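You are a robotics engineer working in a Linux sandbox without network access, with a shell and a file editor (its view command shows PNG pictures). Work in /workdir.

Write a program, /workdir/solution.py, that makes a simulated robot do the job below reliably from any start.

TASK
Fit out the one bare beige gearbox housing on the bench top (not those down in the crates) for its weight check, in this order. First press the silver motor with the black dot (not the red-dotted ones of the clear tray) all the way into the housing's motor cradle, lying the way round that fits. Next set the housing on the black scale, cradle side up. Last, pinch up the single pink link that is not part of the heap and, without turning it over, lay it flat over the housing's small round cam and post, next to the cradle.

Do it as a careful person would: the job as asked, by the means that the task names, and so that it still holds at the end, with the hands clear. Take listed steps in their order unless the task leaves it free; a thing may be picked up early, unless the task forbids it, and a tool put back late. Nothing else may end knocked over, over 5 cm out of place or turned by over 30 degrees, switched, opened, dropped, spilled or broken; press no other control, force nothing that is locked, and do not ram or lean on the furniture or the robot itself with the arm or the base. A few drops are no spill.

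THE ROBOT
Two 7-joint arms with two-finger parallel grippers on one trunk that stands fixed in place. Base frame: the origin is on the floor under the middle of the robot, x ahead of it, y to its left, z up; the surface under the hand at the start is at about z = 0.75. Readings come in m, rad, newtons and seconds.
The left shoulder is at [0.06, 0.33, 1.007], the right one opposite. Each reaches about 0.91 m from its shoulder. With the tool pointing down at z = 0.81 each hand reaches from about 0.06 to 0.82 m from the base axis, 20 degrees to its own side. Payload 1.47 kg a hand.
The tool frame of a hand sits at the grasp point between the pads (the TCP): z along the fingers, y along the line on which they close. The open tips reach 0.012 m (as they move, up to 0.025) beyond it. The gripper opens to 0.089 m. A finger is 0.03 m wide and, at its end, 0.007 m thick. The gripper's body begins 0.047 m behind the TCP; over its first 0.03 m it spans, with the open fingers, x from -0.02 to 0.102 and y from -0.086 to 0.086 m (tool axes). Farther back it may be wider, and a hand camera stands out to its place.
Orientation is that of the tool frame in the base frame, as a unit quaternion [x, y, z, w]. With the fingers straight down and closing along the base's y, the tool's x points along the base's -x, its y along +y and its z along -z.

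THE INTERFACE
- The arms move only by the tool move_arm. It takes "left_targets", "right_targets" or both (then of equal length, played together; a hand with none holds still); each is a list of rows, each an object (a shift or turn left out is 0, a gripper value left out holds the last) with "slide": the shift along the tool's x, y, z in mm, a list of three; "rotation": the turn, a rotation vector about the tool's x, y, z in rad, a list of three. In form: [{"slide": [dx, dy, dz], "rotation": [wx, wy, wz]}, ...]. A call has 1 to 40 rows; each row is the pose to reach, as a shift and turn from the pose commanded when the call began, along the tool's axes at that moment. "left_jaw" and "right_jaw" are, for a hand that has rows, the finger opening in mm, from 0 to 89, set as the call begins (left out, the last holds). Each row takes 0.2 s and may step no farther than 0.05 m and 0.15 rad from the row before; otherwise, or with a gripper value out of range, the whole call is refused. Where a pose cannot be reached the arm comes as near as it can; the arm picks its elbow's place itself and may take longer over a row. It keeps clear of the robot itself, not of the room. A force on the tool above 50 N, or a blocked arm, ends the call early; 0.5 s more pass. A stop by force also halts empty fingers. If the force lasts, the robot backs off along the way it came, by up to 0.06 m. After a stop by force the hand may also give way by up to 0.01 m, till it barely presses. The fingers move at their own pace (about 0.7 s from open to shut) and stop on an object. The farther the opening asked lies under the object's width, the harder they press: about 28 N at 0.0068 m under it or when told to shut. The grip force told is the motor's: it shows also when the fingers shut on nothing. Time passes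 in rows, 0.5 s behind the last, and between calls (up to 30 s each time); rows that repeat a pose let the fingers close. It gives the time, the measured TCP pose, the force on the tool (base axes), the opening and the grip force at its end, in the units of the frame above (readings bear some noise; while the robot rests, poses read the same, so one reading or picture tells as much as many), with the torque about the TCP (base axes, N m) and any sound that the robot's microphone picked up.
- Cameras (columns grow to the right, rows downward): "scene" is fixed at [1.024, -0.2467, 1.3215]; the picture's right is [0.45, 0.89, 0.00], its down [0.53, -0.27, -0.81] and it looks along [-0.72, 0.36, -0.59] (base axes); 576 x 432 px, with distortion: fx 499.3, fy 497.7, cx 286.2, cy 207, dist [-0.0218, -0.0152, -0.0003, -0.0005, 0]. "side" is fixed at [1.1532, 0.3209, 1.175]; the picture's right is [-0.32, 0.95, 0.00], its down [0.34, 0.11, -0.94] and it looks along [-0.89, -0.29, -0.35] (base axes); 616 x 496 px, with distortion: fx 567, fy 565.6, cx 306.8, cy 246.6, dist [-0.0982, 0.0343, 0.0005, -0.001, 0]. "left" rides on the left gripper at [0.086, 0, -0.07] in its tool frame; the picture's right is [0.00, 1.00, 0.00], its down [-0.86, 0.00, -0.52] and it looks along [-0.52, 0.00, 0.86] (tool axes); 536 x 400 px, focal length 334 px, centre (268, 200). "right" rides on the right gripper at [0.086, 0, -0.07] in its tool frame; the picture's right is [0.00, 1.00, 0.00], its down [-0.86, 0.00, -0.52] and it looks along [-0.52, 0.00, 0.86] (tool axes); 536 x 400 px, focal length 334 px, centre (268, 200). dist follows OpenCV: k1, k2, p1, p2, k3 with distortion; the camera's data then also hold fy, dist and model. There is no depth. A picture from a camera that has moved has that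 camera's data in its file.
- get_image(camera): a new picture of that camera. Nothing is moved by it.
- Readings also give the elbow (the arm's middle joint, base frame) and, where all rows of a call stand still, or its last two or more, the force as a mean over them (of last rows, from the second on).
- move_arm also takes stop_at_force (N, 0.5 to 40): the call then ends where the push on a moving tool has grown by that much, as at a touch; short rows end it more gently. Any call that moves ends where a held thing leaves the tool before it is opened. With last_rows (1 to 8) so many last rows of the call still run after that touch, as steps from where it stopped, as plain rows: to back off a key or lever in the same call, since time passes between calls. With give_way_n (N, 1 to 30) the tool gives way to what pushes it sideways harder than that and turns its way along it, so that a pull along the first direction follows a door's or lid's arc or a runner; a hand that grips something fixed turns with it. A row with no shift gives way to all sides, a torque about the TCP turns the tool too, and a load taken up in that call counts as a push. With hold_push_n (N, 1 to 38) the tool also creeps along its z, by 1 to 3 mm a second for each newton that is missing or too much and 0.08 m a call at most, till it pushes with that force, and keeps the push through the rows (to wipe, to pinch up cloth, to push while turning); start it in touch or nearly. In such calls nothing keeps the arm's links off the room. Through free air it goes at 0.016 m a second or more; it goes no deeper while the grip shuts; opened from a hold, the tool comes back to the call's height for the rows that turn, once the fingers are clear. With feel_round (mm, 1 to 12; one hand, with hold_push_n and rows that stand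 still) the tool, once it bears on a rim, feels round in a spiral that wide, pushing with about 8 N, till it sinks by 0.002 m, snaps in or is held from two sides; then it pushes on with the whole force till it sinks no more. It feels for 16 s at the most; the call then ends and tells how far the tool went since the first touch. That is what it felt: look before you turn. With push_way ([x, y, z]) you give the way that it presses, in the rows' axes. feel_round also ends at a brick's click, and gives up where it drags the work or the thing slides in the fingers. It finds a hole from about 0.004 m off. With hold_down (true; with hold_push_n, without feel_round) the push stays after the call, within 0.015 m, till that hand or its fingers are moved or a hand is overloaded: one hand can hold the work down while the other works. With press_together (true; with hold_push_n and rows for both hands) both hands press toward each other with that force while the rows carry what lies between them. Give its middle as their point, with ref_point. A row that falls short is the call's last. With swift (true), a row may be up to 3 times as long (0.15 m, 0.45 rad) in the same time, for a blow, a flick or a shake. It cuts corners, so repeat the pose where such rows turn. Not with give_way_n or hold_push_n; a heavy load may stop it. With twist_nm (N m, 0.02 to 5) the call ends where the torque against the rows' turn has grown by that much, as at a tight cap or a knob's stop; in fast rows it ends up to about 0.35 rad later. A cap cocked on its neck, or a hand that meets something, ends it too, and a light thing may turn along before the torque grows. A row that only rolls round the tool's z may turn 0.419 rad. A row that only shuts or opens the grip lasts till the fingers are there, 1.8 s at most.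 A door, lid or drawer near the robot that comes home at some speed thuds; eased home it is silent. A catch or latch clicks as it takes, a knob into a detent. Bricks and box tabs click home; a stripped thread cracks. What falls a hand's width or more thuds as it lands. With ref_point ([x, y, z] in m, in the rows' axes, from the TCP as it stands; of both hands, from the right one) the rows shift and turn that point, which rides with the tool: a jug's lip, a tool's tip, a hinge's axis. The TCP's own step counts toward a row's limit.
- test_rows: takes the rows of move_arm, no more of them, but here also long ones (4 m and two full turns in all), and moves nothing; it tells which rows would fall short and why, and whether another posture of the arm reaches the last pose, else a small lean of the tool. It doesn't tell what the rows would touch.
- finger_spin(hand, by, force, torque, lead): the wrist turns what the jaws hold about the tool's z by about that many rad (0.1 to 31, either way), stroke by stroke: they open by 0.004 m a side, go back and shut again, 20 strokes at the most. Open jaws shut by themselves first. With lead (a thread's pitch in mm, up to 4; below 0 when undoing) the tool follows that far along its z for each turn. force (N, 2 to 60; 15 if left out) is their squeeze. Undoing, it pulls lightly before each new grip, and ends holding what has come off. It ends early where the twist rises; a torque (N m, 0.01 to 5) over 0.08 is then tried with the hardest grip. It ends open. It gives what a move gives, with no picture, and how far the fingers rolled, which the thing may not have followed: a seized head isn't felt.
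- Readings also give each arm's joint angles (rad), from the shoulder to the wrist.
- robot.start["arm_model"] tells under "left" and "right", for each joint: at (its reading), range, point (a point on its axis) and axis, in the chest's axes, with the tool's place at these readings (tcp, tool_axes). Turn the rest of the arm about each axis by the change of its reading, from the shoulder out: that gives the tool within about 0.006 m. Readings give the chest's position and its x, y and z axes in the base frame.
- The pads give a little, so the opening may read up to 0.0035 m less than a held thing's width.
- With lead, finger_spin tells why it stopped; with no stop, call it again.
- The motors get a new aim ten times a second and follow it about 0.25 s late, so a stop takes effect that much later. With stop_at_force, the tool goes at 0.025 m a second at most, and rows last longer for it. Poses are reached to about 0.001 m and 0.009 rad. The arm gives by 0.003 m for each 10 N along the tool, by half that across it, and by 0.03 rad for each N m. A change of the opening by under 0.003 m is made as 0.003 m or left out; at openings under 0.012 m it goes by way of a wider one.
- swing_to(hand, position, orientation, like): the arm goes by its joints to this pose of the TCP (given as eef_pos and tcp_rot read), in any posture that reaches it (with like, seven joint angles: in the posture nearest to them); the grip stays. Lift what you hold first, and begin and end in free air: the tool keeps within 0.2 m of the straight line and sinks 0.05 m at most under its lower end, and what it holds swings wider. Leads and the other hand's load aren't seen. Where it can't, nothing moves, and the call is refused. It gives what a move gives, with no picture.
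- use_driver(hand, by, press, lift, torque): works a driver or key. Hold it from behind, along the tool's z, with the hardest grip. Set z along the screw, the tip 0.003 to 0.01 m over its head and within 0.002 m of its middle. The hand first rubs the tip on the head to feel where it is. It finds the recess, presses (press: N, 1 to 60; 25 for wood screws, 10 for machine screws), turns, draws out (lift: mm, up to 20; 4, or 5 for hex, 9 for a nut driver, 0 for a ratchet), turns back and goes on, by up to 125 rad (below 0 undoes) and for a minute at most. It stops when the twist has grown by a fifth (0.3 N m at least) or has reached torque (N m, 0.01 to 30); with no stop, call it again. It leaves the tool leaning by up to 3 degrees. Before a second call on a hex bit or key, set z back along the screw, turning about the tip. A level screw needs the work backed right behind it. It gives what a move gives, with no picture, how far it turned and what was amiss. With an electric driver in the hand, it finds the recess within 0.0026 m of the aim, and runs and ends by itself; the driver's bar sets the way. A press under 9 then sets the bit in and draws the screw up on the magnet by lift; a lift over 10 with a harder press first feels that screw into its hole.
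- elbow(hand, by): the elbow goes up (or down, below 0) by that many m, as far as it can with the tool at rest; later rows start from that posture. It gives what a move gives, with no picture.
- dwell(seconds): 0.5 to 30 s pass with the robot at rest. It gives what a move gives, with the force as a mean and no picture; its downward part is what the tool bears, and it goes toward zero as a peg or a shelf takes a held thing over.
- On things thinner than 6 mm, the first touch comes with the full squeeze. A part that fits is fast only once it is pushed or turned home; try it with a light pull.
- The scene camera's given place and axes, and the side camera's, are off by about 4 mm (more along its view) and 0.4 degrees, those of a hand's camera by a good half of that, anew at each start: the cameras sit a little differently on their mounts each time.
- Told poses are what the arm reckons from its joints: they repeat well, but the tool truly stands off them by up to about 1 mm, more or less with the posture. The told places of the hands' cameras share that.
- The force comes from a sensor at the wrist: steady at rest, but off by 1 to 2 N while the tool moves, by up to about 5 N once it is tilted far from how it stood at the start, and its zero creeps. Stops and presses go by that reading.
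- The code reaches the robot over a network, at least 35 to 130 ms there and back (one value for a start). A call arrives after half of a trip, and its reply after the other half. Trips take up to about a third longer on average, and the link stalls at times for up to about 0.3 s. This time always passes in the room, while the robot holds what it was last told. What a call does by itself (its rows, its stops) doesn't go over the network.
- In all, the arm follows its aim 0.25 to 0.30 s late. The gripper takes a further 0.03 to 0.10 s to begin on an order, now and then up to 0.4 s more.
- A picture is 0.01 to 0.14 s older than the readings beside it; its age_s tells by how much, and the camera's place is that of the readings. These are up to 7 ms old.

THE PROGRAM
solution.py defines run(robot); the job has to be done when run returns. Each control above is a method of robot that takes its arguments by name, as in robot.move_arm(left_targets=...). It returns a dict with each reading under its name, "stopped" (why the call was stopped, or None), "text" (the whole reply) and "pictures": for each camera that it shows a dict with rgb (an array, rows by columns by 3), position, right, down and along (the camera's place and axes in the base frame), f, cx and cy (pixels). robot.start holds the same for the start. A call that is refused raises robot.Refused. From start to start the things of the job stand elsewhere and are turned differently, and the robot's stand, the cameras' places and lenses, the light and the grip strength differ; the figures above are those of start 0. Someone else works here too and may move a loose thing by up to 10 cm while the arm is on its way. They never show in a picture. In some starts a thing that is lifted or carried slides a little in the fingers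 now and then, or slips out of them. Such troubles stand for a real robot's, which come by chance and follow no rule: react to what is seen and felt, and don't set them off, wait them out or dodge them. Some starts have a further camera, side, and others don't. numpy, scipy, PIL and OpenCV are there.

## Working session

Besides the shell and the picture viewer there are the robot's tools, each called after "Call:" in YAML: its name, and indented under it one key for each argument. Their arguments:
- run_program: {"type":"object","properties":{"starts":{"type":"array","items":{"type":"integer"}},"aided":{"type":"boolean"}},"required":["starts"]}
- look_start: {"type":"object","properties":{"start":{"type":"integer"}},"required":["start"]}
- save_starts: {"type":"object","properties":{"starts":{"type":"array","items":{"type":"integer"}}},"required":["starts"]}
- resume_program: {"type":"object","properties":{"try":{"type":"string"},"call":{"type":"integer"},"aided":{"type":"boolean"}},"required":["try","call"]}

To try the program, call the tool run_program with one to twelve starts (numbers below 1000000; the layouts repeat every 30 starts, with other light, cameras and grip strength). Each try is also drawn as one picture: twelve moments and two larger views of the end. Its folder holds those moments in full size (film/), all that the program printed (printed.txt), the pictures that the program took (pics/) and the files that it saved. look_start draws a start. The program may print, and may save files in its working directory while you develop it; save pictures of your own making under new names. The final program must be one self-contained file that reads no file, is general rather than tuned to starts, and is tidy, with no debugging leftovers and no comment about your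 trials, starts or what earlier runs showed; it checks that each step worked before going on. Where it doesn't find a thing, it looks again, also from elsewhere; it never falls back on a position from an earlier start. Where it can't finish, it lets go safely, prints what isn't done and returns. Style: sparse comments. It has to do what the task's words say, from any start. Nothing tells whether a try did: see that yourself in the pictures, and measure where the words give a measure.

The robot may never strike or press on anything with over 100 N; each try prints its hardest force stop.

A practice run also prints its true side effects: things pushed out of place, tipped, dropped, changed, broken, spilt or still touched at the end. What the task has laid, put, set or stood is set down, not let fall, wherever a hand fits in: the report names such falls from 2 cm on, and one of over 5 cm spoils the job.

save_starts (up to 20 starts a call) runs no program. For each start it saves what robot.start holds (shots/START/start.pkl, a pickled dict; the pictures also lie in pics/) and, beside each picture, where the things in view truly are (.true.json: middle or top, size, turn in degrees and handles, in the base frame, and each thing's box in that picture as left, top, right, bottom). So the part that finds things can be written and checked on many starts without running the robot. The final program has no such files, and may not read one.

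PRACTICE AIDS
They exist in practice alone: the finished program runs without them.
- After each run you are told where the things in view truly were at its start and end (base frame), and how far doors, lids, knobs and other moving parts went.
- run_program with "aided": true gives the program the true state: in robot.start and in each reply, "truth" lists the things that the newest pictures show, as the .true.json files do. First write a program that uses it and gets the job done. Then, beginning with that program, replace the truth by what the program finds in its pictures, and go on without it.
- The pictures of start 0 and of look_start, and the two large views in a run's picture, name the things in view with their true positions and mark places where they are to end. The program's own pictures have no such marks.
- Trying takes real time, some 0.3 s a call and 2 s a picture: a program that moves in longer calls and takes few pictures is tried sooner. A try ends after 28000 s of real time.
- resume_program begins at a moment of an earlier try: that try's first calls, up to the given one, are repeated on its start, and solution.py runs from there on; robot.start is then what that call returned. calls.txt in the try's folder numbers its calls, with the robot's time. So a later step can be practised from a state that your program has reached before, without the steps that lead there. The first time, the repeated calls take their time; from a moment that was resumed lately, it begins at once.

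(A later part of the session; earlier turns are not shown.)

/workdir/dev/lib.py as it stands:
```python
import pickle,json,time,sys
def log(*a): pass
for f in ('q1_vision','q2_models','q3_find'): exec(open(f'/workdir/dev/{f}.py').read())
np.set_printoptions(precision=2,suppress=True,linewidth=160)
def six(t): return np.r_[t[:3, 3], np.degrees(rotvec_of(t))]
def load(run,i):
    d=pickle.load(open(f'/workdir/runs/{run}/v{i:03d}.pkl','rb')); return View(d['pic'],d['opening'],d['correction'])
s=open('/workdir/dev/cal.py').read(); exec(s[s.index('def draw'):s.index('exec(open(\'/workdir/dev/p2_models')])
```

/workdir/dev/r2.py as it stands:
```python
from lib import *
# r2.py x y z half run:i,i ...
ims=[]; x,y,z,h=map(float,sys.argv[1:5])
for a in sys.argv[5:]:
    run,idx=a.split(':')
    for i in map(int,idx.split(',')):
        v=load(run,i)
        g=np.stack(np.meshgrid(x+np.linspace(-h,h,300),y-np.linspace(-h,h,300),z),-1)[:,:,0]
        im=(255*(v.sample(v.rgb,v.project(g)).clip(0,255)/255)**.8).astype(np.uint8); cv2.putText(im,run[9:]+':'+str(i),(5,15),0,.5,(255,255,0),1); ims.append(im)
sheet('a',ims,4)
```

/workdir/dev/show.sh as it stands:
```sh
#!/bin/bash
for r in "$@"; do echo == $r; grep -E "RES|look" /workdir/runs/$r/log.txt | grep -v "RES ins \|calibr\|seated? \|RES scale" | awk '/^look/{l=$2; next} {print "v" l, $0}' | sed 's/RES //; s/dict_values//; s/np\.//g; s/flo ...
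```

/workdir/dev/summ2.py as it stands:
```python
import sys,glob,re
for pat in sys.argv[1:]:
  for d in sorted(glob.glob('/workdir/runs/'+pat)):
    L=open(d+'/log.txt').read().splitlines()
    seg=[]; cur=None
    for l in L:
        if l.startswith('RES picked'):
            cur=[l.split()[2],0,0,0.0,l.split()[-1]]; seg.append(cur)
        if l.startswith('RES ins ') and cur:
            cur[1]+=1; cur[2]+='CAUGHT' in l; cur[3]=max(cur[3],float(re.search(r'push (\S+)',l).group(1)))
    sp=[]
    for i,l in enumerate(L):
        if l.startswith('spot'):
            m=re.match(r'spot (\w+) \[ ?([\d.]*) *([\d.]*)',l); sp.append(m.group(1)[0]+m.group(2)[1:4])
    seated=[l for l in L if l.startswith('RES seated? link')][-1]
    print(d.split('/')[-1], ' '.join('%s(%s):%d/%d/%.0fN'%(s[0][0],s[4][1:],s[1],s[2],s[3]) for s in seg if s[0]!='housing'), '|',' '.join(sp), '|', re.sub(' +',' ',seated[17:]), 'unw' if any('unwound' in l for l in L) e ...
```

Call:
run_program:
  starts: [86,87,88,89,90,91,92,93,94,95,96,97]

```text
start 86: the program ran to its end; ended at 245 s after 176 calls; force stops 0; side effects: none; picture: runs/043_start86/film.png
truly, at the start (base frame, m): bare housing middle [0.379, 0.21, 0.761], turned -149.0 degrees; parts scale pan top [0.577, -0.12, 0.768], turned 90.0 degrees; crank link middle [0.34, -0.1, 0.752], turned -42.0 degrees; cam and post top [0.375, 0.189, 0.765], turned -149.0 degrees; parts scale middle [0.595, -0.12, 0.759], turned 90.0 degrees; black-dotted motor middle [0.443, 0.03, 0.757], turned 90.0 degrees; rubber stamp middle [0.65, -0.27, 0.789], turned -180.0 degrees; motor cover middle [0.682, 0.501, 0.756], turned 165.0 degrees; reject dish middle [0.54, 0.085, 0.762], turned 90.0 degrees; parts scale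 tare button middle [0.681, -0.065, 0.769], slid to -0.0 (shut 0.0, open 0.002); ink pad middle [0.575, -0.375, 0.758], turned 90.0 degrees; toy motor middle [0.725, 0.132, 0.772], turned 92.0 degrees; marker pen middle [0.61, 0.08, 0.759], turned 102.0 degrees; toy motor middle [0.767, 0.158, 0.772], turned 91.0 degrees; toy motor middle [0.725, 0.106, 0.772], turned 91.0 degrees; toy motor middle [0.768, 0.133, 0.772], turned 92.0 degrees
truly, at the end (base frame, m): bare housing middle [0.579, -0.119, 0.779], turned -180.0 degrees; parts scale pan top [0.577, -0.12, 0.768], turned 90.0 degrees; crank link middle [0.565, -0.136, 0.785], turned -179.0 degrees; cam and post top [0.564, -0.135, 0.783], turned -180.0 degrees; black-dotted motor middle [0.594, -0.155, 0.777], turned -180.0 degrees; parts scale middle [0.595, -0.12, 0.759], turned 90.0 degrees; parts scale tare button middle [0.681, -0.065, 0.769], slid to -0.0 (shut 0.0, open 0.002); rubber stamp middle [0.65, -0.27, 0.789], turned -180.0 degrees; piece counter middle [0.75, -0.035, 0.759], turned 90.0 degrees; contact arm middle [0.806, -0.15, 0.826], turned to 100.0 degrees (shut -4.0, open 100.0); count key middle [0.768, -0.044, 0.768], slid to -0.0 (shut 0.0, open 0.002); marker pen middle [0.61, 0.08, 0.759], turned 102.0 degrees; zero key middle [0.768, -0.02, 0.768], slid to -0.0 (shut 0.0, open 0.002); reject dish middle [0.54, 0.085, 0.762], turned 90.0 degrees; toy motor middle [0.727, 0.057, 0.772], turned 92.0 degrees; toy motor middle [0.726, 0.082, 0.772], turned 93.0 degrees
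truly, parts that move: parts scale tare button slides from 0 (shut) to 2 (open) mm: -0 at the start, -0 to -0 on the way, -0 at the end; contact arm turns from -4 (shut) to 100 (open) degrees: 100 at the start, 100 to 100 on the way, 100 at the end; count key slides from 0 (shut) to 2 (open) mm: -0 at the start, -0 to -0 on the way, -0 at the end; zero key slides from 0 (shut) to 2 (open) mm: -0 at the start, -0 to -0 on the way, -0 at the end

start 87: the program ran to its end; ended at 258 s after 201 calls; force stops 0; side effects: none; picture: runs/043_start87/film.png
truly, at the start (base frame, m): bare housing middle [0.398, 0.239, 0.761], turned 70.0 degrees; parts scale pan top [0.627, -0.07, 0.768], turned 90.0 degrees; crank link middle [0.451, -0.024, 0.752], turned 54.0 degrees; cam and post top [0.388, 0.258, 0.765], turned 70.0 degrees; parts scale middle [0.645, -0.07, 0.759], turned 90.0 degrees; rubber stamp middle [0.7, -0.22, 0.789], turned -180.0 degrees; parts scale tare button middle [0.731, -0.015, 0.769], slid to -0.0 (shut 0.0, open 0.002); ink pad middle [0.625, -0.325, 0.758], turned 90.0 degrees; contact arm middle [0.856, -0.1, 0.826], turned to 100.0 degrees (shut -4.0, open 100.0); black-dotted motor middle [0.493, 0.08, 0.757], turned 90.0 degrees; piece counter middle [0.8, 0.015, 0.759], turned 90.0 degrees; count key middle [0.818, 0.006, 0.768], slid to -0.0 (shut 0.0, open 0.002); zero key middle [0.818, 0.03, 0.768], slid to -0.0 (shut 0.0, open 0.002); reject dish middle [0.59, 0.135, 0.762], turned 90.0 degrees; marker pen middle [0.66, 0.13, 0.759], turned 102.0 degrees; toy motor middle [0.777, 0.107, 0.772], turned 92.0 degrees
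truly, at the end (base frame, m): bare housing middle [0.626, -0.069, 0.779], turned -180.0 degrees; parts scale pan top [0.627, -0.07, 0.768], turned 90.0 degrees; crank link middle [0.613, -0.086, 0.785], turned 180.0 degrees; cam and post top [0.612, -0.085, 0.783], turned -180.0 degrees; black-dotted motor middle [0.642, -0.105, 0.777], turned -180.0 degrees; parts scale middle [0.645, -0.07, 0.759], turned 90.0 degrees; parts scale tare button middle [0.731, -0.015, 0.769], slid to -0.0 (shut 0.0, open 0.002); rubber stamp middle [0.7, -0.22, 0.789], turned -180.0 degrees; piece counter middle [0.8, 0.015, 0.759], turned 90.0 degrees; count key middle [0.818, 0.006, 0.768], slid to -0.0 (shut 0.0, open 0.002); marker pen middle [0.66, 0.13, 0.759], turned 102.0 degrees; reject dish middle [0.59, 0.135, 0.762], turned 90.0 degrees; zero key middle [0.818, 0.03, 0.768], slid to -0.0 (shut 0.0, open 0.002); toy motor middle [0.777, 0.107, 0.772], turned 92.0 degrees; toy motor middle [0.776, 0.132, 0.772], turned 93.0 degrees; toy motor middle [0.82, 0.108, 0.772], turned 92.0 degrees
truly, parts that move: parts scale tare button slides from 0 (shut) to 2 (open) mm: -0 at the start, -0 to -0 on the way, -0 at the end; contact arm turns from -4 (shut) to 100 (open) degrees: 100 at the start, 100 to 100 on the way, 100 at the end; count key slides from 0 (shut) to 2 (open) mm: -0 at the start, -0 to -0 on the way, -0 at the end; zero key slides from 0 (shut) to 2 (open) mm: -0 at the start, -0 to -0 on the way, -0 at the end

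start 88: the program ran to its end; ended at 260 s after 223 calls; force stops 0; side effects: none; picture: runs/043_start88/film.png
truly, at the start (base frame, m): bare housing middle [0.383, 0.295, 0.761], turned 4.0 degrees; parts scale pan top [0.627, -0.07, 0.768], turned 90.0 degrees; crank link middle [0.471, -0.008, 0.752], turned -144.0 degrees; cam and post top [0.397, 0.312, 0.765], turned 4.0 degrees; black-dotted motor middle [0.493, 0.08, 0.757], turned 90.0 degrees; parts scale middle [0.645, -0.07, 0.759], turned 90.0 degrees; reject dish middle [0.59, 0.135, 0.762], turned 90.0 degrees; marker pen middle [0.66, 0.13, 0.759], turned 102.0 degrees; parts scale tare button middle [0.731, -0.015, 0.769], slid to -0.0 (shut 0.0, open 0.002); rubber stamp middle [0.7, -0.22, 0.789], turned -180.0 degrees; motor cover middle [0.732, 0.55, 0.756], turned 165.0 degrees; toy motor middle [0.777, 0.106, 0.772], turned 91.0 degrees; ink pad middle [0.625, -0.325, 0.758], turned 90.0 degrees; toy motor middle [0.775, 0.181, 0.772], turned 92.0 degrees; piece counter middle [0.8, 0.015, 0.759], turned 90.0 degrees; toy motor middle [0.776, 0.131, 0.772], turned 92.0 degrees
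truly, at the end (base frame, m): bare housing middle [0.628, -0.07, 0.779], turned 180.0 degrees; parts scale pan top [0.627, -0.07, 0.768], turned 90.0 degrees; crank link middle [0.614, -0.087, 0.785], turned 180.0 degrees; cam and post top [0.613, -0.086, 0.783], turned 180.0 degrees; black-dotted motor middle [0.643, -0.107, 0.777], turned 180.0 degrees; parts scale middle [0.645, -0.07, 0.759], turned 90.0 degrees; parts scale tare button middle [0.731, -0.015, 0.769], slid to -0.0 (shut 0.0, open 0.002); rubber stamp middle [0.7, -0.22, 0.789], turned -180.0 degrees; piece counter middle [0.8, 0.015, 0.759], turned 90.0 degrees; contact arm middle [0.856, -0.1, 0.826], turned to 100.0 degrees (shut -4.0, open 100.0); count key middle [0.818, 0.006, 0.768], slid to -0.0 (shut 0.0, open 0.002); marker pen middle [0.66, 0.13, 0.759], turned 102.0 degrees; reject dish middle [0.59, 0.135, 0.762], turned 90.0 degrees; zero key middle [0.818, 0.03, 0.768], slid to -0.0 (shut 0.0, open 0.002); toy motor middle [0.777, 0.106, 0.772], turned 91.0 degrees; toy motor middle [0.776, 0.131, 0.772], turned 92.0 degrees
truly, parts that move: parts scale tare button slides from 0 (shut) to 2 (open) mm: -0 at the start, -0 to -0 on the way, -0 at the end; count key slides from 0 (shut) to 2 (open) mm: -0 at the start, -0 to -0 on the way, -0 at the end; zero key slides from 0 (shut) to 2 (open) mm: -0 at the start, -0 to -0 on the way, -0 at the end; contact arm turns from -4 (shut) to 100 (open) degrees: 100 at the start, 100 to 100 on the way, 100 at the end

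start 89: the program ran to its end; ended at 214 s after 156 calls; force stops 0; side effects: none; picture: runs/043_start89/film.png
truly, at the start (base frame, m): bare housing middle [0.336, 0.095, 0.761], turned -12.0 degrees; parts scale pan top [0.577, -0.12, 0.768], turned 90.0 degrees; crank link middle [0.393, -0.042, 0.752], turned 101.0 degrees; cam and post top [0.353, 0.107, 0.765], turned -12.0 degrees; rubber stamp middle [0.65, -0.27, 0.789], turned -180.0 degrees; parts scale middle [0.595, -0.12, 0.759], turned 90.0 degrees; contact arm middle [0.806, -0.15, 0.826], turned to 100.0 degrees (shut -4.0, open 100.0); parts scale tare button middle [0.681, -0.065, 0.769], slid to -0.0 (shut 0.0, open 0.002); marker pen middle [0.61, 0.08, 0.759], turned 102.0 degrees; toy motor middle [0.725, 0.132, 0.772], turned 92.0 degrees; reject dish middle [0.54, 0.085, 0.762], turned 90.0 degrees; toy motor middle [0.725, 0.106, 0.772], turned 91.0 degrees; count key middle [0.768, -0.044, 0.768], slid to -0.0 (shut 0.0, open 0.002); toy motor middle [0.767, 0.158, 0.772], turned 91.0 degrees; piece counter middle [0.75, -0.035, 0.759], turned 90.0 degrees; toy motor middle [0.726, 0.082, 0.772], turned 93.0 degrees
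truly, at the end (base frame, m): bare housing middle [0.577, -0.12, 0.779], turned 180.0 degrees; parts scale pan top [0.577, -0.12, 0.768], turned 90.0 degrees; crank link middle [0.563, -0.136, 0.785], turned 180.0 degrees; cam and post top [0.562, -0.135, 0.783], turned 180.0 degrees; black-dotted motor middle [0.593, -0.156, 0.777], turned 180.0 degrees; parts scale middle [0.595, -0.12, 0.759], turned 90.0 degrees; parts scale tare button middle [0.681, -0.065, 0.769], slid to -0.0 (shut 0.0, open 0.002); rubber stamp middle [0.65, -0.27, 0.789], turned -180.0 degrees; piece counter middle [0.75, -0.035, 0.759], turned 90.0 degrees; contact arm middle [0.806, -0.15, 0.826], turned to 100.0 degrees (shut -4.0, open 100.0); count key middle [0.768, -0.044, 0.768], slid to -0.0 (shut 0.0, open 0.002); marker pen middle [0.61, 0.08, 0.759], turned 102.0 degrees; reject dish middle [0.54, 0.085, 0.762], turned 90.0 degrees; zero key middle [0.768, -0.02, 0.768], slid to -0.0 (shut 0.0, open 0.002); toy motor middle [0.727, 0.057, 0.772], turned 92.0 degrees; toy motor middle [0.726, 0.082, 0.772], turned 93.0 degrees
truly, parts that move: contact arm turns from -4 (shut) to 100 (open) degrees: 100 at the start, 100 to 100 on the way, 100 at the end; parts scale tare button slides from 0 (shut) to 2 (open) mm: -0 at the start, -0 to -0 on the way, -0 at the end; count key slides from 0 (shut) to 2 (open) mm: -0 at the start, -0 to -0 on the way, -0 at the end; zero key slides from 0 (shut) to 2 (open) mm: -0 at the start, -0 to -0 on the way, -0 at the end; test key slides from 0 (shut) to 2 (open) mm: -0 at the start, -0 to -0 on the way, -0 at the end

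start 90: the program ran to its end; ended at 337 s after 232 calls; force stops 0; side effects: none; picture: runs/043_start90/film.png
truly, at the start (base frame, m): bare housing middle [0.428, 0.337, 0.761], turned 81.0 degrees; parts scale pan top [0.577, -0.07, 0.768], turned 90.0 degrees; crank link middle [0.36, 0.056, 0.752], turned -154.0 degrees; cam and post top [0.415, 0.354, 0.765], turned 81.0 degrees; black-dotted motor middle [0.443, 0.08, 0.757], turned 90.0 degrees; parts scale middle [0.595, -0.07, 0.759], turned 90.0 degrees; reject dish middle [0.54, 0.135, 0.762], turned 90.0 degrees; washer-head screw middle [0.601, 0.662, 0.756], turned -102.0 degrees; parts scale tare button middle [0.681, -0.015, 0.769], slid to -0.0 (shut 0.0, open 0.002); motor cover middle [0.682, 0.551, 0.756], turned 165.0 degrees; marker pen middle [0.61, 0.13, 0.759], turned 102.0 degrees; screw tray middle [0.615, 0.675, 0.758], turned 93.0 degrees; steel pin middle [0.6, 0.705, 0.755], turned -100.0 degrees; rubber stamp middle [0.65, -0.22, 0.789], turned -180.0 degrees; motor cover middle [0.7, 0.608, 0.756], turned 107.0 degrees; steel pin middle [0.585, 0.72, 0.755], turned 95.0 degrees
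truly, at the end (base frame, m): bare housing middle [0.577, -0.07, 0.779], turned -179.0 degrees; parts scale pan top [0.577, -0.07, 0.768], turned 90.0 degrees; crank link middle [0.564, -0.086, 0.785], turned -180.0 degrees; cam and post top [0.562, -0.085, 0.783], turned -179.0 degrees; black-dotted motor middle [0.593, -0.105, 0.777], turned -179.0 degrees; parts scale middle [0.595, -0.07, 0.759], turned 90.0 degrees; parts scale tare button middle [0.681, -0.015, 0.769], slid to -0.0 (shut 0.0, open 0.002); rubber stamp middle [0.65, -0.22, 0.789], turned -180.0 degrees; piece counter middle [0.75, 0.015, 0.759], turned 90.0 degrees; contact arm middle [0.806, -0.1, 0.826], turned to 100.0 degrees (shut -4.0, open 100.0); count key middle [0.768, 0.006, 0.768], slid to -0.0 (shut 0.0, open 0.002); marker pen middle [0.61, 0.13, 0.759], turned 102.0 degrees; reject dish middle [0.54, 0.135, 0.762], turned 90.0 degrees; zero key middle [0.768, 0.03, 0.768], slid to -0.0 (shut 0.0, open 0.002); toy motor middle [0.727, 0.107, 0.772], turned 92.0 degrees; toy motor middle [0.726, 0.132, 0.772], turned 93.0 degrees
truly, parts that move: parts scale tare button slides from 0 (shut) to 2 (open) mm: -0 at the start, -0 to -0 on the way, -0 at the end; count key slides from 0 (shut) to 2 (open) mm: -0 at the start, -0 to -0 on the way, -0 at the end; zero key slides from 0 (shut) to 2 (open) mm: -0 at the start, -0 to -0 on the way, -0 at the end; contact arm turns from -4 (shut) to 100 (open) degrees: 100 at the start, 100 to 100 on the way, 100 at the end
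Trying again: the motor shifted in the fingers
Trying again: the housing shifted in the fingers
Trying again: the housing shifted in the fingers
Trying again: the housing shifted in the fingers

start 91: the program ran to its end; ended at 270 s after 230 calls; force stops 0; side effects: none; picture: runs/043_start91/film.png
truly, at the start (base frame, m): bare housing middle [0.368, 0.207, 0.761], turned 62.0 degrees; parts scale pan top [0.577, -0.12, 0.768], turned 90.0 degrees; crank link middle [0.414, -0.103, 0.752], turned -56.0 degrees; cam and post top [0.362, 0.227, 0.765], turned 62.0 degrees; reject dish middle [0.54, 0.085, 0.762], turned 90.0 degrees; black-dotted motor middle [0.443, 0.03, 0.757], turned 90.0 degrees; parts scale middle [0.595, -0.12, 0.759], turned 90.0 degrees; marker pen middle [0.61, 0.08, 0.759], turned 102.0 degrees; rubber stamp middle [0.65, -0.27, 0.789], turned -180.0 degrees; parts scale tare button middle [0.681, -0.065, 0.769], slid to -0.0 (shut 0.0, open 0.002); ink pad middle [0.575, -0.375, 0.758], turned 90.0 degrees; toy motor middle [0.725, 0.132, 0.772], turned 92.0 degrees; toy motor middle [0.725, 0.106, 0.772], turned 91.0 degrees; toy motor middle [0.726, 0.082, 0.772], turned 93.0 degrees; toy motor middle [0.727, 0.057, 0.772], turned 92.0 degrees; toy motor middle [0.767, 0.158, 0.772], turned 91.0 degrees
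truly, at the end (base frame, m): bare housing middle [0.577, -0.119, 0.779], turned -179.0 degrees; parts scale pan top [0.577, -0.12, 0.768], turned 90.0 degrees; crank link middle [0.563, -0.135, 0.785], turned -179.0 degrees; cam and post top [0.562, -0.135, 0.783], turned -179.0 degrees; black-dotted motor middle [0.593, -0.155, 0.777], turned -179.0 degrees; parts scale middle [0.595, -0.12, 0.759], turned 90.0 degrees; parts scale tare button middle [0.681, -0.065, 0.769], slid to -0.0 (shut 0.0, open 0.002); rubber stamp middle [0.65, -0.27, 0.789], turned -180.0 degrees; piece counter middle [0.75, -0.035, 0.759], turned 90.0 degrees; contact arm middle [0.806, -0.15, 0.826], turned to 100.0 degrees (shut -4.0, open 100.0); count key middle [0.768, -0.044, 0.768], slid to -0.0 (shut 0.0, open 0.002); marker pen middle [0.61, 0.08, 0.759], turned 102.0 degrees; reject dish middle [0.54, 0.085, 0.762], turned 90.0 degrees; toy motor middle [0.727, 0.057, 0.772], turned 92.0 degrees; toy motor middle [0.726, 0.082, 0.772], turned 93.0 degrees; toy motor middle [0.77, 0.058, 0.772], turned 92.0 degrees
truly, parts that move: parts scale tare button slides from 0 (shut) to 2 (open) mm: -0 at the start, -0 to -0 on the way, -0 at the end; contact arm turns from -4 (shut) to 100 (open) degrees: 100 at the start, 100 to 100 on the way, 100 at the end; count key slides from 0 (shut) to 2 (open) mm: -0 at the start, -0 to -0 on the way, -0 at the end; zero key slides from 0 (shut) to 2 (open) mm: -0 at the start, -0 to -0 on the way, -0 at the end

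start 92: the program ran to its end; ended at 228 s after 175 calls; force stops 0; side effects: none; picture: runs/043_start92/film.png
truly, at the start (base frame, m): bare housing middle [0.33, 0.18, 0.761], turned 32.0 degrees; parts scale pan top [0.577, -0.12, 0.768], turned 90.0 degrees; crank link middle [0.397, -0.067, 0.752], turned -157.0 degrees; cam and post top [0.334, 0.201, 0.765], turned 32.0 degrees; parts scale middle [0.595, -0.12, 0.759], turned 90.0 degrees; black-dotted motor middle [0.443, 0.03, 0.757], turned 90.0 degrees; reject dish middle [0.54, 0.085, 0.762], turned 90.0 degrees; rubber stamp middle [0.65, -0.27, 0.789], turned -180.0 degrees; marker pen middle [0.61, 0.08, 0.759], turned 102.0 degrees; parts scale tare button middle [0.681, -0.065, 0.769], slid to -0.0 (shut 0.0, open 0.002); toy motor middle [0.725, 0.132, 0.772], turned 92.0 degrees; toy motor middle [0.725, 0.106, 0.772], turned 91.0 degrees; ink pad middle [0.575, -0.375, 0.758], turned 90.0 degrees; toy motor middle [0.726, 0.082, 0.772], turned 93.0 degrees; toy motor middle [0.767, 0.158, 0.772], turned 91.0 degrees; toy motor middle [0.768, 0.133, 0.772], turned 92.0 degrees
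truly, at the end (base frame, m): bare housing middle [0.575, -0.119, 0.779], turned -180.0 degrees; parts scale pan top [0.577, -0.12, 0.768], turned 90.0 degrees; crank link middle [0.562, -0.136, 0.785], turned 180.0 degrees; cam and post top [0.561, -0.135, 0.783], turned -180.0 degrees; black-dotted motor middle [0.591, -0.155, 0.777], turned -180.0 degrees; parts scale middle [0.595, -0.12, 0.759], turned 90.0 degrees; parts scale tare button middle [0.681, -0.065, 0.769], slid to -0.0 (shut 0.0, open 0.002); rubber stamp middle [0.65, -0.27, 0.789], turned -180.0 degrees; piece counter middle [0.75, -0.035, 0.759], turned 90.0 degrees; contact arm middle [0.806, -0.15, 0.826], turned to 100.0 degrees (shut -4.0, open 100.0); count key middle [0.768, -0.044, 0.768], slid to -0.0 (shut 0.0, open 0.002); marker pen middle [0.61, 0.08, 0.759], turned 102.0 degrees; reject dish middle [0.54, 0.085, 0.762], turned 90.0 degrees; zero key middle [0.768, -0.02, 0.768], slid to -0.0 (shut 0.0, open 0.002); toy motor middle [0.727, 0.057, 0.772], turned 92.0 degrees; toy motor middle [0.726, 0.082, 0.772], turned 93.0 degrees
truly, parts that move: parts scale tare button slides from 0 (shut) to 2 (open) mm: -0 at the start, -0 to -0 on the way, -0 at the end; contact arm turns from -4 (shut) to 100 (open) degrees: 100 at the start, 100 to 100 on the way, 100 at the end; count key slides from 0 (shut) to 2 (open) mm: -0 at the start, -0 to -0 on the way, -0 at the end; zero key slides from 0 (shut) to 2 (open) mm: -0 at the start, -0 to -0 on the way, -0 at the end
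Trying again: the link shifted in the fingers

start 93: the program ran to its end; ended at 293 s after 225 calls; force stops 0; side effects: none; picture: runs/043_start93/film.png
truly, at the start (base frame, m): bare housing middle [0.414, 0.29, 0.761], turned 22.0 degrees; parts scale pan top [0.627, -0.07, 0.768], turned 90.0 degrees; crank link middle [0.468, -0.032, 0.752], turned -57.0 degrees; cam and post top [0.422, 0.31, 0.765], turned 22.0 degrees; parts scale middle [0.645, -0.07, 0.759], turned 90.0 degrees; black-dotted motor middle [0.493, 0.08, 0.757], turned 90.0 degrees; rubber stamp middle [0.7, -0.22, 0.789], turned -180.0 degrees; parts scale tare button middle [0.731, -0.015, 0.769], slid to -0.0 (shut 0.0, open 0.002); reject dish middle [0.59, 0.135, 0.762], turned 90.0 degrees; ink pad middle [0.625, -0.325, 0.758], turned 90.0 degrees; marker pen middle [0.66, 0.13, 0.759], turned 102.0 degrees; contact arm middle [0.856, -0.1, 0.826], turned to 100.0 degrees (shut -4.0, open 100.0); piece counter middle [0.8, 0.015, 0.759], turned 90.0 degrees; count key middle [0.818, 0.006, 0.768], slid to -0.0 (shut 0.0, open 0.002); toy motor middle [0.777, 0.107, 0.772], turned 92.0 degrees; zero key middle [0.818, 0.03, 0.768], slid to -0.0 (shut 0.0, open 0.002)
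truly, at the end (base frame, m): bare housing middle [0.628, -0.069, 0.779], turned -180.0 degrees; parts scale pan top [0.627, -0.07, 0.768], turned 90.0 degrees; crank link middle [0.614, -0.086, 0.785], turned -180.0 degrees; cam and post top [0.613, -0.084, 0.783], turned -180.0 degrees; black-dotted motor middle [0.643, -0.105, 0.777], turned -180.0 degrees; parts scale middle [0.645, -0.07, 0.759], turned 90.0 degrees; parts scale tare button middle [0.731, -0.015, 0.769], slid to -0.0 (shut 0.0, open 0.002); rubber stamp middle [0.7, -0.22, 0.789], turned -180.0 degrees; piece counter middle [0.8, 0.015, 0.759], turned 90.0 degrees; contact arm middle [0.856, -0.1, 0.826], turned to 100.0 degrees (shut -4.0, open 100.0); count key middle [0.818, 0.006, 0.768], slid to -0.0 (shut 0.0, open 0.002); marker pen middle [0.66, 0.13, 0.759], turned 102.0 degrees; reject dish middle [0.59, 0.135, 0.762], turned 90.0 degrees; zero key middle [0.818, 0.03, 0.768], slid to -0.0 (shut 0.0, open 0.002); toy motor middle [0.777, 0.107, 0.772], turned 92.0 degrees; toy motor middle [0.776, 0.132, 0.772], turned 93.0 degrees
truly, parts that move: parts scale tare button slides from 0 (shut) to 2 (open) mm: -0 at the start, -0 to -0 on the way, -0 at the end; contact arm turns from -4 (shut) to 100 (open) degrees: 100 at the start, 100 to 100 on the way, 100 at the end; count key slides from 0 (shut) to 2 (open) mm: -0 at the start, -0 to -0 on the way, -0 at the end; zero key slides from 0 (shut) to 2 (open) mm: -0 at the start, -0 to -0 on the way, -0 at the end

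start 94: the program ran to its end; ended at 473 s after 352 calls; force stops 0; side effects: none; picture: runs/043_start94/film.png
truly, at the start (base frame, m): bare housing middle [0.399, 0.189, 0.761], turned -82.0 degrees; parts scale pan top [0.627, -0.17, 0.768], turned 90.0 degrees; crank link middle [0.42, -0.079, 0.752], turned 75.0 degrees; cam and post top [0.417, 0.176, 0.765], turned -82.0 degrees; parts scale middle [0.645, -0.17, 0.759], turned 90.0 degrees; black-dotted motor middle [0.493, -0.02, 0.757], turned 90.0 degrees; parts scale tare button middle [0.731, -0.115, 0.769], slid to -0.0 (shut 0.0, open 0.002); rubber stamp middle [0.7, -0.32, 0.789], turned -180.0 degrees; reject dish middle [0.59, 0.035, 0.762], turned 90.0 degrees; marker pen middle [0.66, 0.03, 0.759], turned 102.0 degrees; motor cover middle [0.732, 0.451, 0.756], turned 165.0 degrees; washer-head screw middle [0.632, 0.52, 0.756], turned -8.0 degrees; ink pad middle [0.625, -0.425, 0.758], turned 90.0 degrees; washer-head screw middle [0.662, 0.523, 0.756], turned -152.0 degrees; piece counter middle [0.8, -0.085, 0.759], turned 90.0 degrees; contact arm middle [0.856, -0.2, 0.826], turned to 100.0 degrees (shut -4.0, open 100.0)
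truly, at the end (base frame, m): bare housing middle [0.629, -0.171, 0.779], turned -180.0 degrees; parts scale pan top [0.627, -0.17, 0.768], turned 90.0 degrees; crank link middle [0.615, -0.187, 0.785], turned -180.0 degrees; cam and post top [0.614, -0.186, 0.783], turned -180.0 degrees; black-dotted motor middle [0.644, -0.207, 0.777], turned -180.0 degrees; parts scale middle [0.645, -0.17, 0.759], turned 90.0 degrees; parts scale tare button middle [0.731, -0.115, 0.769], slid to -0.0 (shut 0.0, open 0.002); rubber stamp middle [0.7, -0.32, 0.789], turned -180.0 degrees; piece counter middle [0.8, -0.085, 0.759], turned 90.0 degrees; contact arm middle [0.856, -0.2, 0.826], turned to 100.0 degrees (shut -4.0, open 100.0); count key middle [0.818, -0.094, 0.768], slid to -0.0 (shut 0.0, open 0.002); marker pen middle [0.66, 0.03, 0.759], turned 102.0 degrees; zero key middle [0.818, -0.07, 0.768], slid to -0.0 (shut 0.0, open 0.002); reject dish middle [0.59, 0.035, 0.762], turned 90.0 degrees; toy motor middle [0.777, 0.007, 0.772], turned 92.0 degrees; toy motor middle [0.776, 0.032, 0.772], turned 93.0 degrees
truly, parts that move: parts scale tare button slides from 0 (shut) to 2 (open) mm: -0 at the start, -0 to -0 on the way, -0 at the end; contact arm turns from -4 (shut) to 100 (open) degrees: 100 at the start, 100 to 100 on the way, 100 at the end; count key slides from 0 (shut) to 2 (open) mm: -0 at the start, -0 to -0 on the way, -0 at the end; zero key slides from 0 (shut) to 2 (open) mm: -0 at the start, -0 to -0 on the way, -0 at the end
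Trying again: the motor left the fingers
Trying again: the motor left the fingers
Trying again: the housing shifted in the fingers
Trying again: the link shifted in the fingers

start 95: the program ran to its end; ended at 435 s after 262 calls; force stops 0; side effects: none; picture: runs/043_start95/film.png
truly, at the start (base frame, m): bare housing middle [0.448, 0.116, 0.761], turned -9.0 degrees; parts scale pan top [0.627, -0.12, 0.768], turned 90.0 degrees; crank link middle [0.5, -0.085, 0.752], turned -48.0 degrees; cam and post top [0.465, 0.129, 0.765], turned -9.0 degrees; reject dish middle [0.59, 0.085, 0.762], turned 90.0 degrees; marker pen middle [0.66, 0.08, 0.759], turned 102.0 degrees; black-dotted motor middle [0.493, 0.03, 0.757], turned 90.0 degrees; toy motor middle [0.775, 0.132, 0.772], turned 92.0 degrees; toy motor middle [0.775, 0.107, 0.772], turned 91.0 degrees; toy motor middle [0.776, 0.082, 0.772], turned 93.0 degrees; toy motor middle [0.777, 0.057, 0.772], turned 92.0 degrees; toy motor middle [0.817, 0.158, 0.772], turned 91.0 degrees; toy motor middle [0.818, 0.133, 0.772], turned 92.0 degrees; toy motor middle [0.818, 0.108, 0.772], turned 91.0 degrees; toy motor middle [0.819, 0.083, 0.772], turned 93.0 degrees; blister tray middle [0.839, 0.121, 0.771], turned 92.0 degrees
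truly, at the end (base frame, m): bare housing middle [0.628, -0.118, 0.779], turned -180.0 degrees; parts scale pan top [0.627, -0.12, 0.768], turned 90.0 degrees; crank link middle [0.615, -0.135, 0.785], turned -179.0 degrees; cam and post top [0.613, -0.134, 0.783], turned -180.0 degrees; black-dotted motor middle [0.644, -0.154, 0.777], turned -180.0 degrees; parts scale middle [0.645, -0.12, 0.759], turned 90.0 degrees; parts scale tare button middle [0.731, -0.065, 0.769], slid to -0.0 (shut 0.0, open 0.002); rubber stamp middle [0.7, -0.27, 0.789], turned -180.0 degrees; piece counter middle [0.8, -0.035, 0.759], turned 90.0 degrees; contact arm middle [0.856, -0.15, 0.826], turned to 100.0 degrees (shut -4.0, open 100.0); count key middle [0.818, -0.044, 0.768], slid to -0.0 (shut 0.0, open 0.002); marker pen middle [0.66, 0.08, 0.759], turned 102.0 degrees; reject dish middle [0.59, 0.085, 0.762], turned 90.0 degrees; toy motor middle [0.777, 0.057, 0.772], turned 92.0 degrees; toy motor middle [0.776, 0.082, 0.772], turned 93.0 degrees; toy motor middle [0.82, 0.058, 0.772], turned 92.0 degrees
truly, parts that move: parts scale tare button slides from 0 (shut) to 2 (open) mm: -0 at the start, -0 to -0 on the way, -0 at the end; contact arm turns from -4 (shut) to 100 (open) degrees: 100 at the start, 100 to 100 on the way, 100 at the end; count key slides from 0 (shut) to 2 (open) mm: -0 at the start, -0 to -0 on the way, -0 at the end
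Trying again: the motor shifted in the fingers

start 96: the program ran to its end; ended at 238 s after 193 calls; force stops 0; side effects: none; picture: runs/043_start96/film.png
truly, at the start (base frame, m): bare housing middle [0.325, 0.175, 0.761], turned 163.0 degrees; parts scale pan top [0.577, -0.12, 0.768], turned 90.0 degrees; crank link middle [0.377, -0.031, 0.752], turned -118.0 degrees; cam and post top [0.307, 0.164, 0.765], turned 163.0 degrees; parts scale middle [0.595, -0.12, 0.759], turned 90.0 degrees; rubber stamp middle [0.65, -0.27, 0.789], turned -180.0 degrees; reject dish middle [0.54, 0.085, 0.762], turned 90.0 degrees; black-dotted motor middle [0.443, 0.03, 0.757], turned 90.0 degrees; ink pad middle [0.575, -0.375, 0.758], turned 90.0 degrees; parts scale tare button middle [0.681, -0.065, 0.769], slid to -0.0 (shut 0.0, open 0.002); marker pen middle [0.61, 0.08, 0.759], turned 102.0 degrees; toy motor middle [0.725, 0.132, 0.772], turned 92.0 degrees; contact arm middle [0.806, -0.15, 0.826], turned to 100.0 degrees (shut -4.0, open 100.0); toy motor middle [0.725, 0.106, 0.772], turned 91.0 degrees; toy motor middle [0.726, 0.082, 0.772], turned 93.0 degrees; toy motor middle [0.767, 0.158, 0.772], turned 91.0 degrees
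truly, at the end (base frame, m): bare housing middle [0.577, -0.12, 0.779], turned 180.0 degrees; parts scale pan top [0.577, -0.12, 0.768], turned 90.0 degrees; crank link middle [0.564, -0.136, 0.785], turned -180.0 degrees; cam and post top [0.563, -0.135, 0.783], turned 180.0 degrees; black-dotted motor middle [0.593, -0.156, 0.777], turned 180.0 degrees; parts scale middle [0.595, -0.12, 0.759], turned 90.0 degrees; parts scale tare button middle [0.681, -0.065, 0.769], slid to -0.0 (shut 0.0, open 0.002); rubber stamp middle [0.65, -0.27, 0.789], turned -180.0 degrees; piece counter middle [0.75, -0.035, 0.759], turned 90.0 degrees; contact arm middle [0.806, -0.15, 0.826], turned to 100.0 degrees (shut -4.0, open 100.0); count key middle [0.768, -0.044, 0.768], slid to -0.0 (shut 0.0, open 0.002); marker pen middle [0.61, 0.08, 0.759], turned 102.0 degrees; reject dish middle [0.54, 0.085, 0.762], turned 90.0 degrees; zero key middle [0.768, -0.02, 0.768], slid to -0.0 (shut 0.0, open 0.002); toy motor middle [0.727, 0.057, 0.772], turned 92.0 degrees; toy motor middle [0.726, 0.082, 0.772], turned 93.0 degrees
truly, parts that move: parts scale tare button slides from 0 (shut) to 2 (open) mm: -0 at the start, -0 to -0 on the way, -0 at the end; contact arm turns from -4 (shut) to 100 (open) degrees: 100 at the start, 100 to 100 on the way, 100 at the end; count key slides from 0 (shut) to 2 (open) mm: -0 at the start, -0 to -0 on the way, -0 at the end; zero key slides from 0 (shut) to 2 (open) mm: -0 at the start, -0 to -0 on the way, -0 at the end

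start 97: the program ran to its end; ended at 232 s after 182 calls; force stops 0; side effects: none; picture: runs/043_start97/film.png
truly, at the start (base frame, m): bare housing middle [0.438, 0.165, 0.761], turned -33.0 degrees; parts scale pan top [0.577, -0.17, 0.768], turned 90.0 degrees; crank link middle [0.404, -0.102, 0.752], turned 112.0 degrees; cam and post top [0.458, 0.17, 0.765], turned -33.0 degrees; parts scale middle [0.595, -0.17, 0.759], turned 90.0 degrees; rubber stamp middle [0.65, -0.32, 0.789], turned -180.0 degrees; parts scale tare button middle [0.681, -0.115, 0.769], slid to -0.0 (shut 0.0, open 0.002); ink pad middle [0.575, -0.425, 0.758], turned 90.0 degrees; black-dotted motor middle [0.443, -0.02, 0.757], turned 90.0 degrees; reject dish middle [0.54, 0.035, 0.762], turned 90.0 degrees; contact arm middle [0.806, -0.2, 0.826], turned to 100.0 degrees (shut -4.0, open 100.0); marker pen middle [0.61, 0.03, 0.759], turned 102.0 degrees; piece counter middle [0.75, -0.085, 0.759], turned 90.0 degrees; count key middle [0.768, -0.094, 0.768], slid to -0.0 (shut 0.0, open 0.002); zero key middle [0.768, -0.07, 0.768], slid to -0.0 (shut 0.0, open 0.002); toy motor middle [0.727, 0.007, 0.772], turned 92.0 degrees
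truly, at the end (base frame, m): bare housing middle [0.576, -0.17, 0.779], turned 180.0 degrees; parts scale pan top [0.577, -0.17, 0.768], turned 90.0 degrees; crank link middle [0.562, -0.186, 0.785], turned 179.0 degrees; cam and post top [0.561, -0.185, 0.783], turned 180.0 degrees; black-dotted motor middle [0.591, -0.206, 0.777], turned 180.0 degrees; parts scale middle [0.595, -0.17, 0.759], turned 90.0 degrees; parts scale tare button middle [0.681, -0.115, 0.769], slid to -0.0 (shut 0.0, open 0.002); rubber stamp middle [0.65, -0.32, 0.789], turned -180.0 degrees; piece counter middle [0.75, -0.085, 0.759], turned 90.0 degrees; contact arm middle [0.806, -0.2, 0.826], turned to 100.0 degrees (shut -4.0, open 100.0); count key middle [0.768, -0.094, 0.768], slid to -0.0 (shut 0.0, open 0.002); marker pen middle [0.61, 0.03, 0.759], turned 102.0 degrees; reject dish middle [0.54, 0.035, 0.762], turned 90.0 degrees; zero key middle [0.768, -0.07, 0.768], slid to -0.0 (shut 0.0, open 0.002); toy motor middle [0.727, 0.007, 0.772], turned 92.0 degrees; toy motor middle [0.726, 0.032, 0.772], turned 93.0 degrees
truly, parts that move: parts scale tare button slides from 0 (shut) to 2 (open) mm: -0 at the start, -0 to -0 on the way, -0 at the end; contact arm turns from -4 (shut) to 100 (open) degrees: 100 at the start, 100 to 100 on the way, 100 at the end; count key slides from 0 (shut) to 2 (open) mm: -0 at the start, -0 to -0 on the way, -0 at the end; zero key slides from 0 (shut) to 2 (open) mm: -0 at the start, -0 to -0 on the way, -0 at the end
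```

```bash
cd /workdir/dev; ./show.sh 043_start94 043_start95 | grep -v "inspect\|tumbled \|unwound"; grep -h "blocked" ../runs/043*/log.txt | sed 's/  */ /g' | cut -c1-200; python summ2.py '043_*' | cut -d'|' -f1,3
```

```text
== 043_start94
v6 found Housing [398.47 186.32 750. 0. 0. -81.81] 0.01
v8 found Motor [491.39 -21.29 750. 0. 0. 91.29] 0.00
v10 picked motor 36.30 24.20 [ 0.14 -0.16 -0.86 -0. -0. 0.38] 0.92
v14 TROUBLE the motor left the fingers
v15 found TumbledMotor [ 430.83 143.74 750. -0. -0. -120.73] 0.00
v15 slide motor [ 430.83 143.74 750. -0. -0. -120.73] [ 0.22 -43.86 0. ] 4
v16 found TumbledMotor [430.03 122.98 750. 0. 0. 51.87] 0.00
v16 roll 36.70 26.80
v16 rolled [439. 30. 750. 0. 0. 0.] [ 424.6 23.3 783. -142.82 -31.44 -82.82]
v17 found TumbledMotor [ 440.38 27.07 750. -0. -0. -152.33] 0.00
v17 roll 36.70 24.10
v17 rolled [439. 6. 750. 0. 0. 0.] [ 424.7 -0.6 783.1 -143.98 -28.49 -83.27]
v18 found TumbledMotor [ 436.48 1.73 750. -0. -0. -164.3 ] 0.00
v18 roll 37.10 24.00
v18 rolled [439. 2. 750. 0. 0. 0.] [ 425.4 -4.1 783.7 -144.35 -27.85 -83.55]
v19 found Motor [ 438.61 1.75 750. -0. -0. -156.08] 0.00
v22 picked motor 36.30 27.70 [-0.59 -0.34 -0.75 0.01 -0. 1.33] 0.96
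v24 TROUBLE the motor left the fingers
v25 found Motor [ 441.66 120.12 750. -0. -0. -112.92] 0.00
v28 picked motor 36.30 23.90 [ 0.47 -0.21 0.13 -0.01 0. 0. ] 0.96
v46 picked housing 51.90 23.00 [-0.09 -0.21 0.76 0.05 0.04 -0.16] 0.81
v47 TROUBLE the housing shifted in the fingers
v51 picked housing 51.90 22.80 [-0.2 -0.36 -0.3 0.1 0.01 0.08] 0.79
v58 found Link [418.85 -81.01 750. 0. 0. 75.72] 0.00
v60 picked link 29.30 23.70 [ 0.46 0.53 -0. -0.01 -0. 0.32] 0.88
v63 TROUBLE the link shifted in the fingers
v66 picked link 29.30 23.40 [ 0.63 -0.35 0. 0.01 0. -0.47] 0.70
== 043_start95
v6 found Housing [449.8 115.07 750. 0. 0. -9.21] 0.03
v8 found Motor [494.02 29.66 750. 0. 0. 90.44] 0.00
v10 picked motor 36.40 21.90 [-0.69 -0.16 -0.37 0. -0.01 -0.34] 0.86
v11 TROUBLE the motor shifted in the fingers
v13 found TumbledMotor [500.39 41.33 750. 0. 0. 41.02] 0.00
v13 slide motor [500.39 41.33 750. 0. 0. 41.02] [ 13.79 -25.13 0. ] 4
v14 found TumbledMotor [513.62 18.96 750. 0. 0. 66.69] 0.00
v14 roll 35.50 20.80
v14 rolled [439. -6. 750. 0. 0. 0.] [ 433. -8.5 788.3 -164.69 -30.88 -47.45]
v15 found TumbledMotor [440.51 1.08 750. 0. 0. 160.72] 0.00
v15 roll 36.70 23.90
v15 rolled [435. -2. 750. 0. 0. 0.] [ 420.9 -7.9 783. -144.44 -27.33 -83.34]
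v16 found TumbledMotor [ 439.37 -0.57 750. -0. -0. -178.33] 0.00
v16 roll 37.20 24.20
v16 rolled [435. -2. 750. 0. 0. 0.] [ 420.6 -8.1 783.2 -144.33 -27. -83.88]
v17 found TumbledMotor [ 433.84 -6.45 750. -0. -0. -153.48] 0.00
v17 roll 37.20 23.70
v17 rolled [435. -2. 750. 0. 0. 0.] [ 420.7 -8.2 783.8 -144.71 -27.55 -83.49]
v18 found Motor [ 435.04 -0.52 750. -0. -0. -157.36] 0.00
v21 picked motor 36.40 21.30 [-0.2 -0.13 -0.35 -0. 0.01 0.3 ] 0.98
v40 picked housing 52.00 22.70 [-0.04 -0.02 -0.07 -0.12 -0.01 -0.2 ] 0.87
v47 found Link [500.7 -86.43 750. 0. 0. -48.29] 0.02
v49 picked link 29.20 23.00 [ 0.53 -0. -0. 0.01 0.01 -0.76] 0.85
043_start86 m(.90):11/0/0N l(.94):14/1/2N | [ 0.02 0.86 0. 0.1 -0.29 -0.09] 0.82 
043_start87 m(.89):5/0/0N l(.92):31/3/2N | [ 0.15 0.58 0. 0.4 -0.17 0.01] 0.76 unw
043_start88 m(.88):6/0/0N l(.95):42/4/2N | [ 0.14 0.5 0. 0.3 -0.43 -0.26] 0.81 unw
043_start89 m(.93):10/0/0N l(.91):11/0/0N | [ 0.26 0.61 0. 0.37 -0.18 -0.55] 0.78 unw
043_start90 m(.91):0/0/0N m(.94):14/1/4N l(.90):8/0/0N | [-0.01 0.44 0. 0.31 0. -0.37] 0.77 unw
043_start91 m(.82):10/0/0N l(.98):42/4/3N | [ 0.01 0.77 0. 0.28 -0.3 0.34] 0.82 
043_start92 m(.91):10/0/0N l(.87):0/0/0N l(.76):13/1/2N | [ 0.11 0.44 0. 0.3 -0.09 -0.94] 0.70 
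043_start93 m(.89):16/1/2N l(.85):27/2/2N | [ 0.29 0.89 0. 0.19 -0.29 0.66] 0.76 
043_start94 m(.92):0/0/0N m(.96):0/0/0N m(.96):10/0/0N l(.88):0/0/0N l(.70):38/3/2N | [ 0.02 0.83 0. 0.3 -0.2 0.67] 0.75 unw
043_start95 m(.86):0/0/0N m(.98):10/1/1N l(.85):14/1/1N | [-0.07 1.05 0. 0.03 -0.29 1.02] 0.80 unw
043_start96 m(.82):7/0/0N l(.87):33/4/2N | [ 0.11 0.8 0. 0.34 -0.36 1.03] 0.76 
043_start97 m(.90):8/0/0N l(.92):25/2/2N | [ 0.2 0.62 0. 0.18 -0.09 -0.54] 0.83 unw
```

```bash
cd /workdir/dev; sed -n '/^look 10/,/^look 15/p' ../runs/043_start95/log.txt | sed 's/  */ /g' | grep -v "^spot\|^ 0\." | cut -c1-135; python r2.py 505 30 758 60 043_start95:11,13,14
```

```text
look 10 left
RES picked motor 36.40 21.90 [-0.69 -0.16 -0.37 0. -0.01 -0.34] 0.86
step left [469. 87.4 803.8] 45 jaw None 36.40 22.40 -0.30 [ 0.07 0.3 0.46 2.21 -0.22 0.67 1.47]
look 11 left
hold [ 1.33 -0.17 -0. -0. -0.01 0.49] 0.81
RES TROUBLE the motor shifted in the fingers
step left [507.8 83.2 804.1] 45 jaw None 27.20 0.00 -0.10 stopped in row 6 (left hand): the held thing left the tool; the commanded pos
look 12 left
hold [ 0.7 -0.84 -0. 0. 0. -3.45] 0.13
step left [507.8 82.8 834.2] 45 jaw None 27.20 0.20 -0.30 [ 0.04 0.35 0.5 2.04 -0.23 0.8 1.44]
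step left [508. 82.7 874.8] 45 jaw None 27.20 0.20 -0.30 [ 0.02 0.28 0.52 2.01 -0.17 0.9 1.4 ]
step left [455. 83.2 875.1] 0 jaw 89 88.70 0.00 -0.10 [ 0.06 -0.06 0.52 2.53 -0.93 0.33 1.42]
step left [455.3 82.3 865.5] 0 jaw 89 88.70 0.00 0.10 [ 0.05 -0.02 0.53 2.52 -1.01 0.32 1.5 ]
look 13 left
follow housing [449.11 115.99 748.67 0.01 -0. -9.35] 0.88
RES tumbled [ 0.57 499.85 40.4 0.7 ] TumbledMotor
RES found TumbledMotor [500.39 41.33 750. 0. 0. 41.02] 0.00
step left [455.1 82.8 874.6] 1 jaw None 88.70 0.00 -0.10 [ 0.06 -0.06 0.52 2.52 -0.93 0.33 1.43]
step left [500.7 39.2 874.1] -61 jaw 0 0.00 21.40 -0.70 [ 0.07 0.34 0.56 1.94 -0.23 0.93 -0.33]
step left [501.2 39. 820.6] -61 jaw 0 0.00 21.50 -0.50 [ 0.06 0.45 0.56 1.98 -0.32 0.8 -0.27]
RES slide motor [500.39 41.33 750. 0. 0. 41.02] [ 13.79 -25.13 0. ] 4
step left [501.8 39.2 789.3] -61 jaw None 0.00 22.00 0.50 stopped in row 24 (left hand): the force on the tool changed by as much as wa
step left [515.9 14.1 789.4] -61 jaw None 0.00 20.70 3.80 [ 0.15 0.58 0.51 1.87 -0.38 0.79 -0.21]
step left [515.2 14. 814. ] -61 jaw None 0.00 21.60 -0.40 [ 0.13 0.53 0.53 1.87 -0.35 0.83 -0.23]
step left [515.4 13.7 874.7] -61 jaw None 0.00 21.00 -0.20 [ 0.1 0.43 0.57 1.82 -0.28 0.96 -0.28]
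step left [459.3 22. 875.7] 0 jaw 89 88.70 0.10 -0.10 [ 0.38 0.08 0.34 2.36 -0.96 0.46 1.54]
step left [459.2 21.8 865.1] 0 jaw 89 88.70 0.10 -0.40 [ 0.38 0.11 0.33 2.36 -1.01 0.45 1.59]
look 14 left
follow housing [448.81 115.88 748.86 -0.04 -0.01 -9.31] 0.88
RES tumbled [ 0.65 514.6 19.99 1.22] TumbledMotor
RES found TumbledMotor [513.62 18.96 750. 0. 0. 66.69] 0.00
step left [459. 22.1 874.3] 0 jaw None 88.70 0.10 0.00 [ 0.38 0.08 0.34 2.36 -0.97 0.46 1.55]
step left [511.6 13.4 875.2] -114 jaw 52.00 52.00 0.00 -0.40 [ 0.05 0.44 0.64 1.83 -0.3 0.97 -1.17]
step left [510.6 13.1 801.7] -114 jaw 52.00 52.00 0.00 -0.10 [ 0.08 0.57 0.59 1.88 -0.43 0.82 -1.08]
step left [510.9 13.9 780.5] -114 jaw None 52.00 0.20 -0.10 [ 0.1 0.61 0.57 1.89 -0.46 0.78 -1.06]
step left [511.2 13.3 780.9] -113 jaw 27.40 35.50 20.80 2.60 [ 0.1 0.61 0.57 1.89 -0.46 0.78 -1.06]
RES roll 35.50 20.80
step left [491.2 5.2 785.4] -69 jaw None 35.20 16.30 -0.30 [ 0.24 0.53 0.44 1.94 -0.32 0.75 -0.33]
step left [468.3 0.1 786. ] -22 jaw None 35.20 15.90 -0.50 [ 0.4 0.46 0.29 2. -0.2 0.71 0.44]
step left [445.2 -4.5 786. ] 22 jaw None 29.60 17.30 2.50 [ 0.56 0.41 0.16 2.07 -0.11 0.67 1.17]
step left [433. -8.5 788.3] 21 jaw None 28.10 0.10 0.30 stopped in row 9 (left hand): the held thing left the tool; the commanded pose 
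RES rolled [439. -6. 750. 0. 0. 0.] [ 433. -8.5 788.3 -164.69 -30.88 -47.45]
step left [432.4 -8.2 784.7] 21 jaw None 28.10 0.10 0.30 stopped in row 4 (left hand): the force on the tool changed by as much as was 
step left [432.4 -8.2 784.7] 21 jaw 48.00 47.90 0.10 0.10 [ 1.04 0.37 -0.16 2.21 -0.94 0.59 2.07]
step left [432.6 -8.5 824.8] 21 jaw None 47.90 0.00 0.20 [ 1.03 0.27 -0.14 2.22 -0.87 0.67 1.97]
step left [432.5 -7.7 875. ] 21 jaw None 47.90 0.10 -0.30 [ 1.02 0.16 -0.12 2.21 -0.79 0.76 1.86]
step left [330.2 429.6 949.7] 0 jaw None 47.90 0.10 0.10 [ 0.63 -0.94 -0.8 2.6 -0.63 1.35 0.24]
step right [387.4 -7. 875.1] 0 jaw 89 88.70 0.00 -0.30 [ 0.66 -0.04 0.22 2.48 -0.91 0.52 1.64]
step right [387.4 -4.9 865.3] 0 jaw 89 88.70 0.00 -0.20 [ 0.65 -0.01 0.22 2.47 -0.95 0.51 1.7 ]
look 15 right
```

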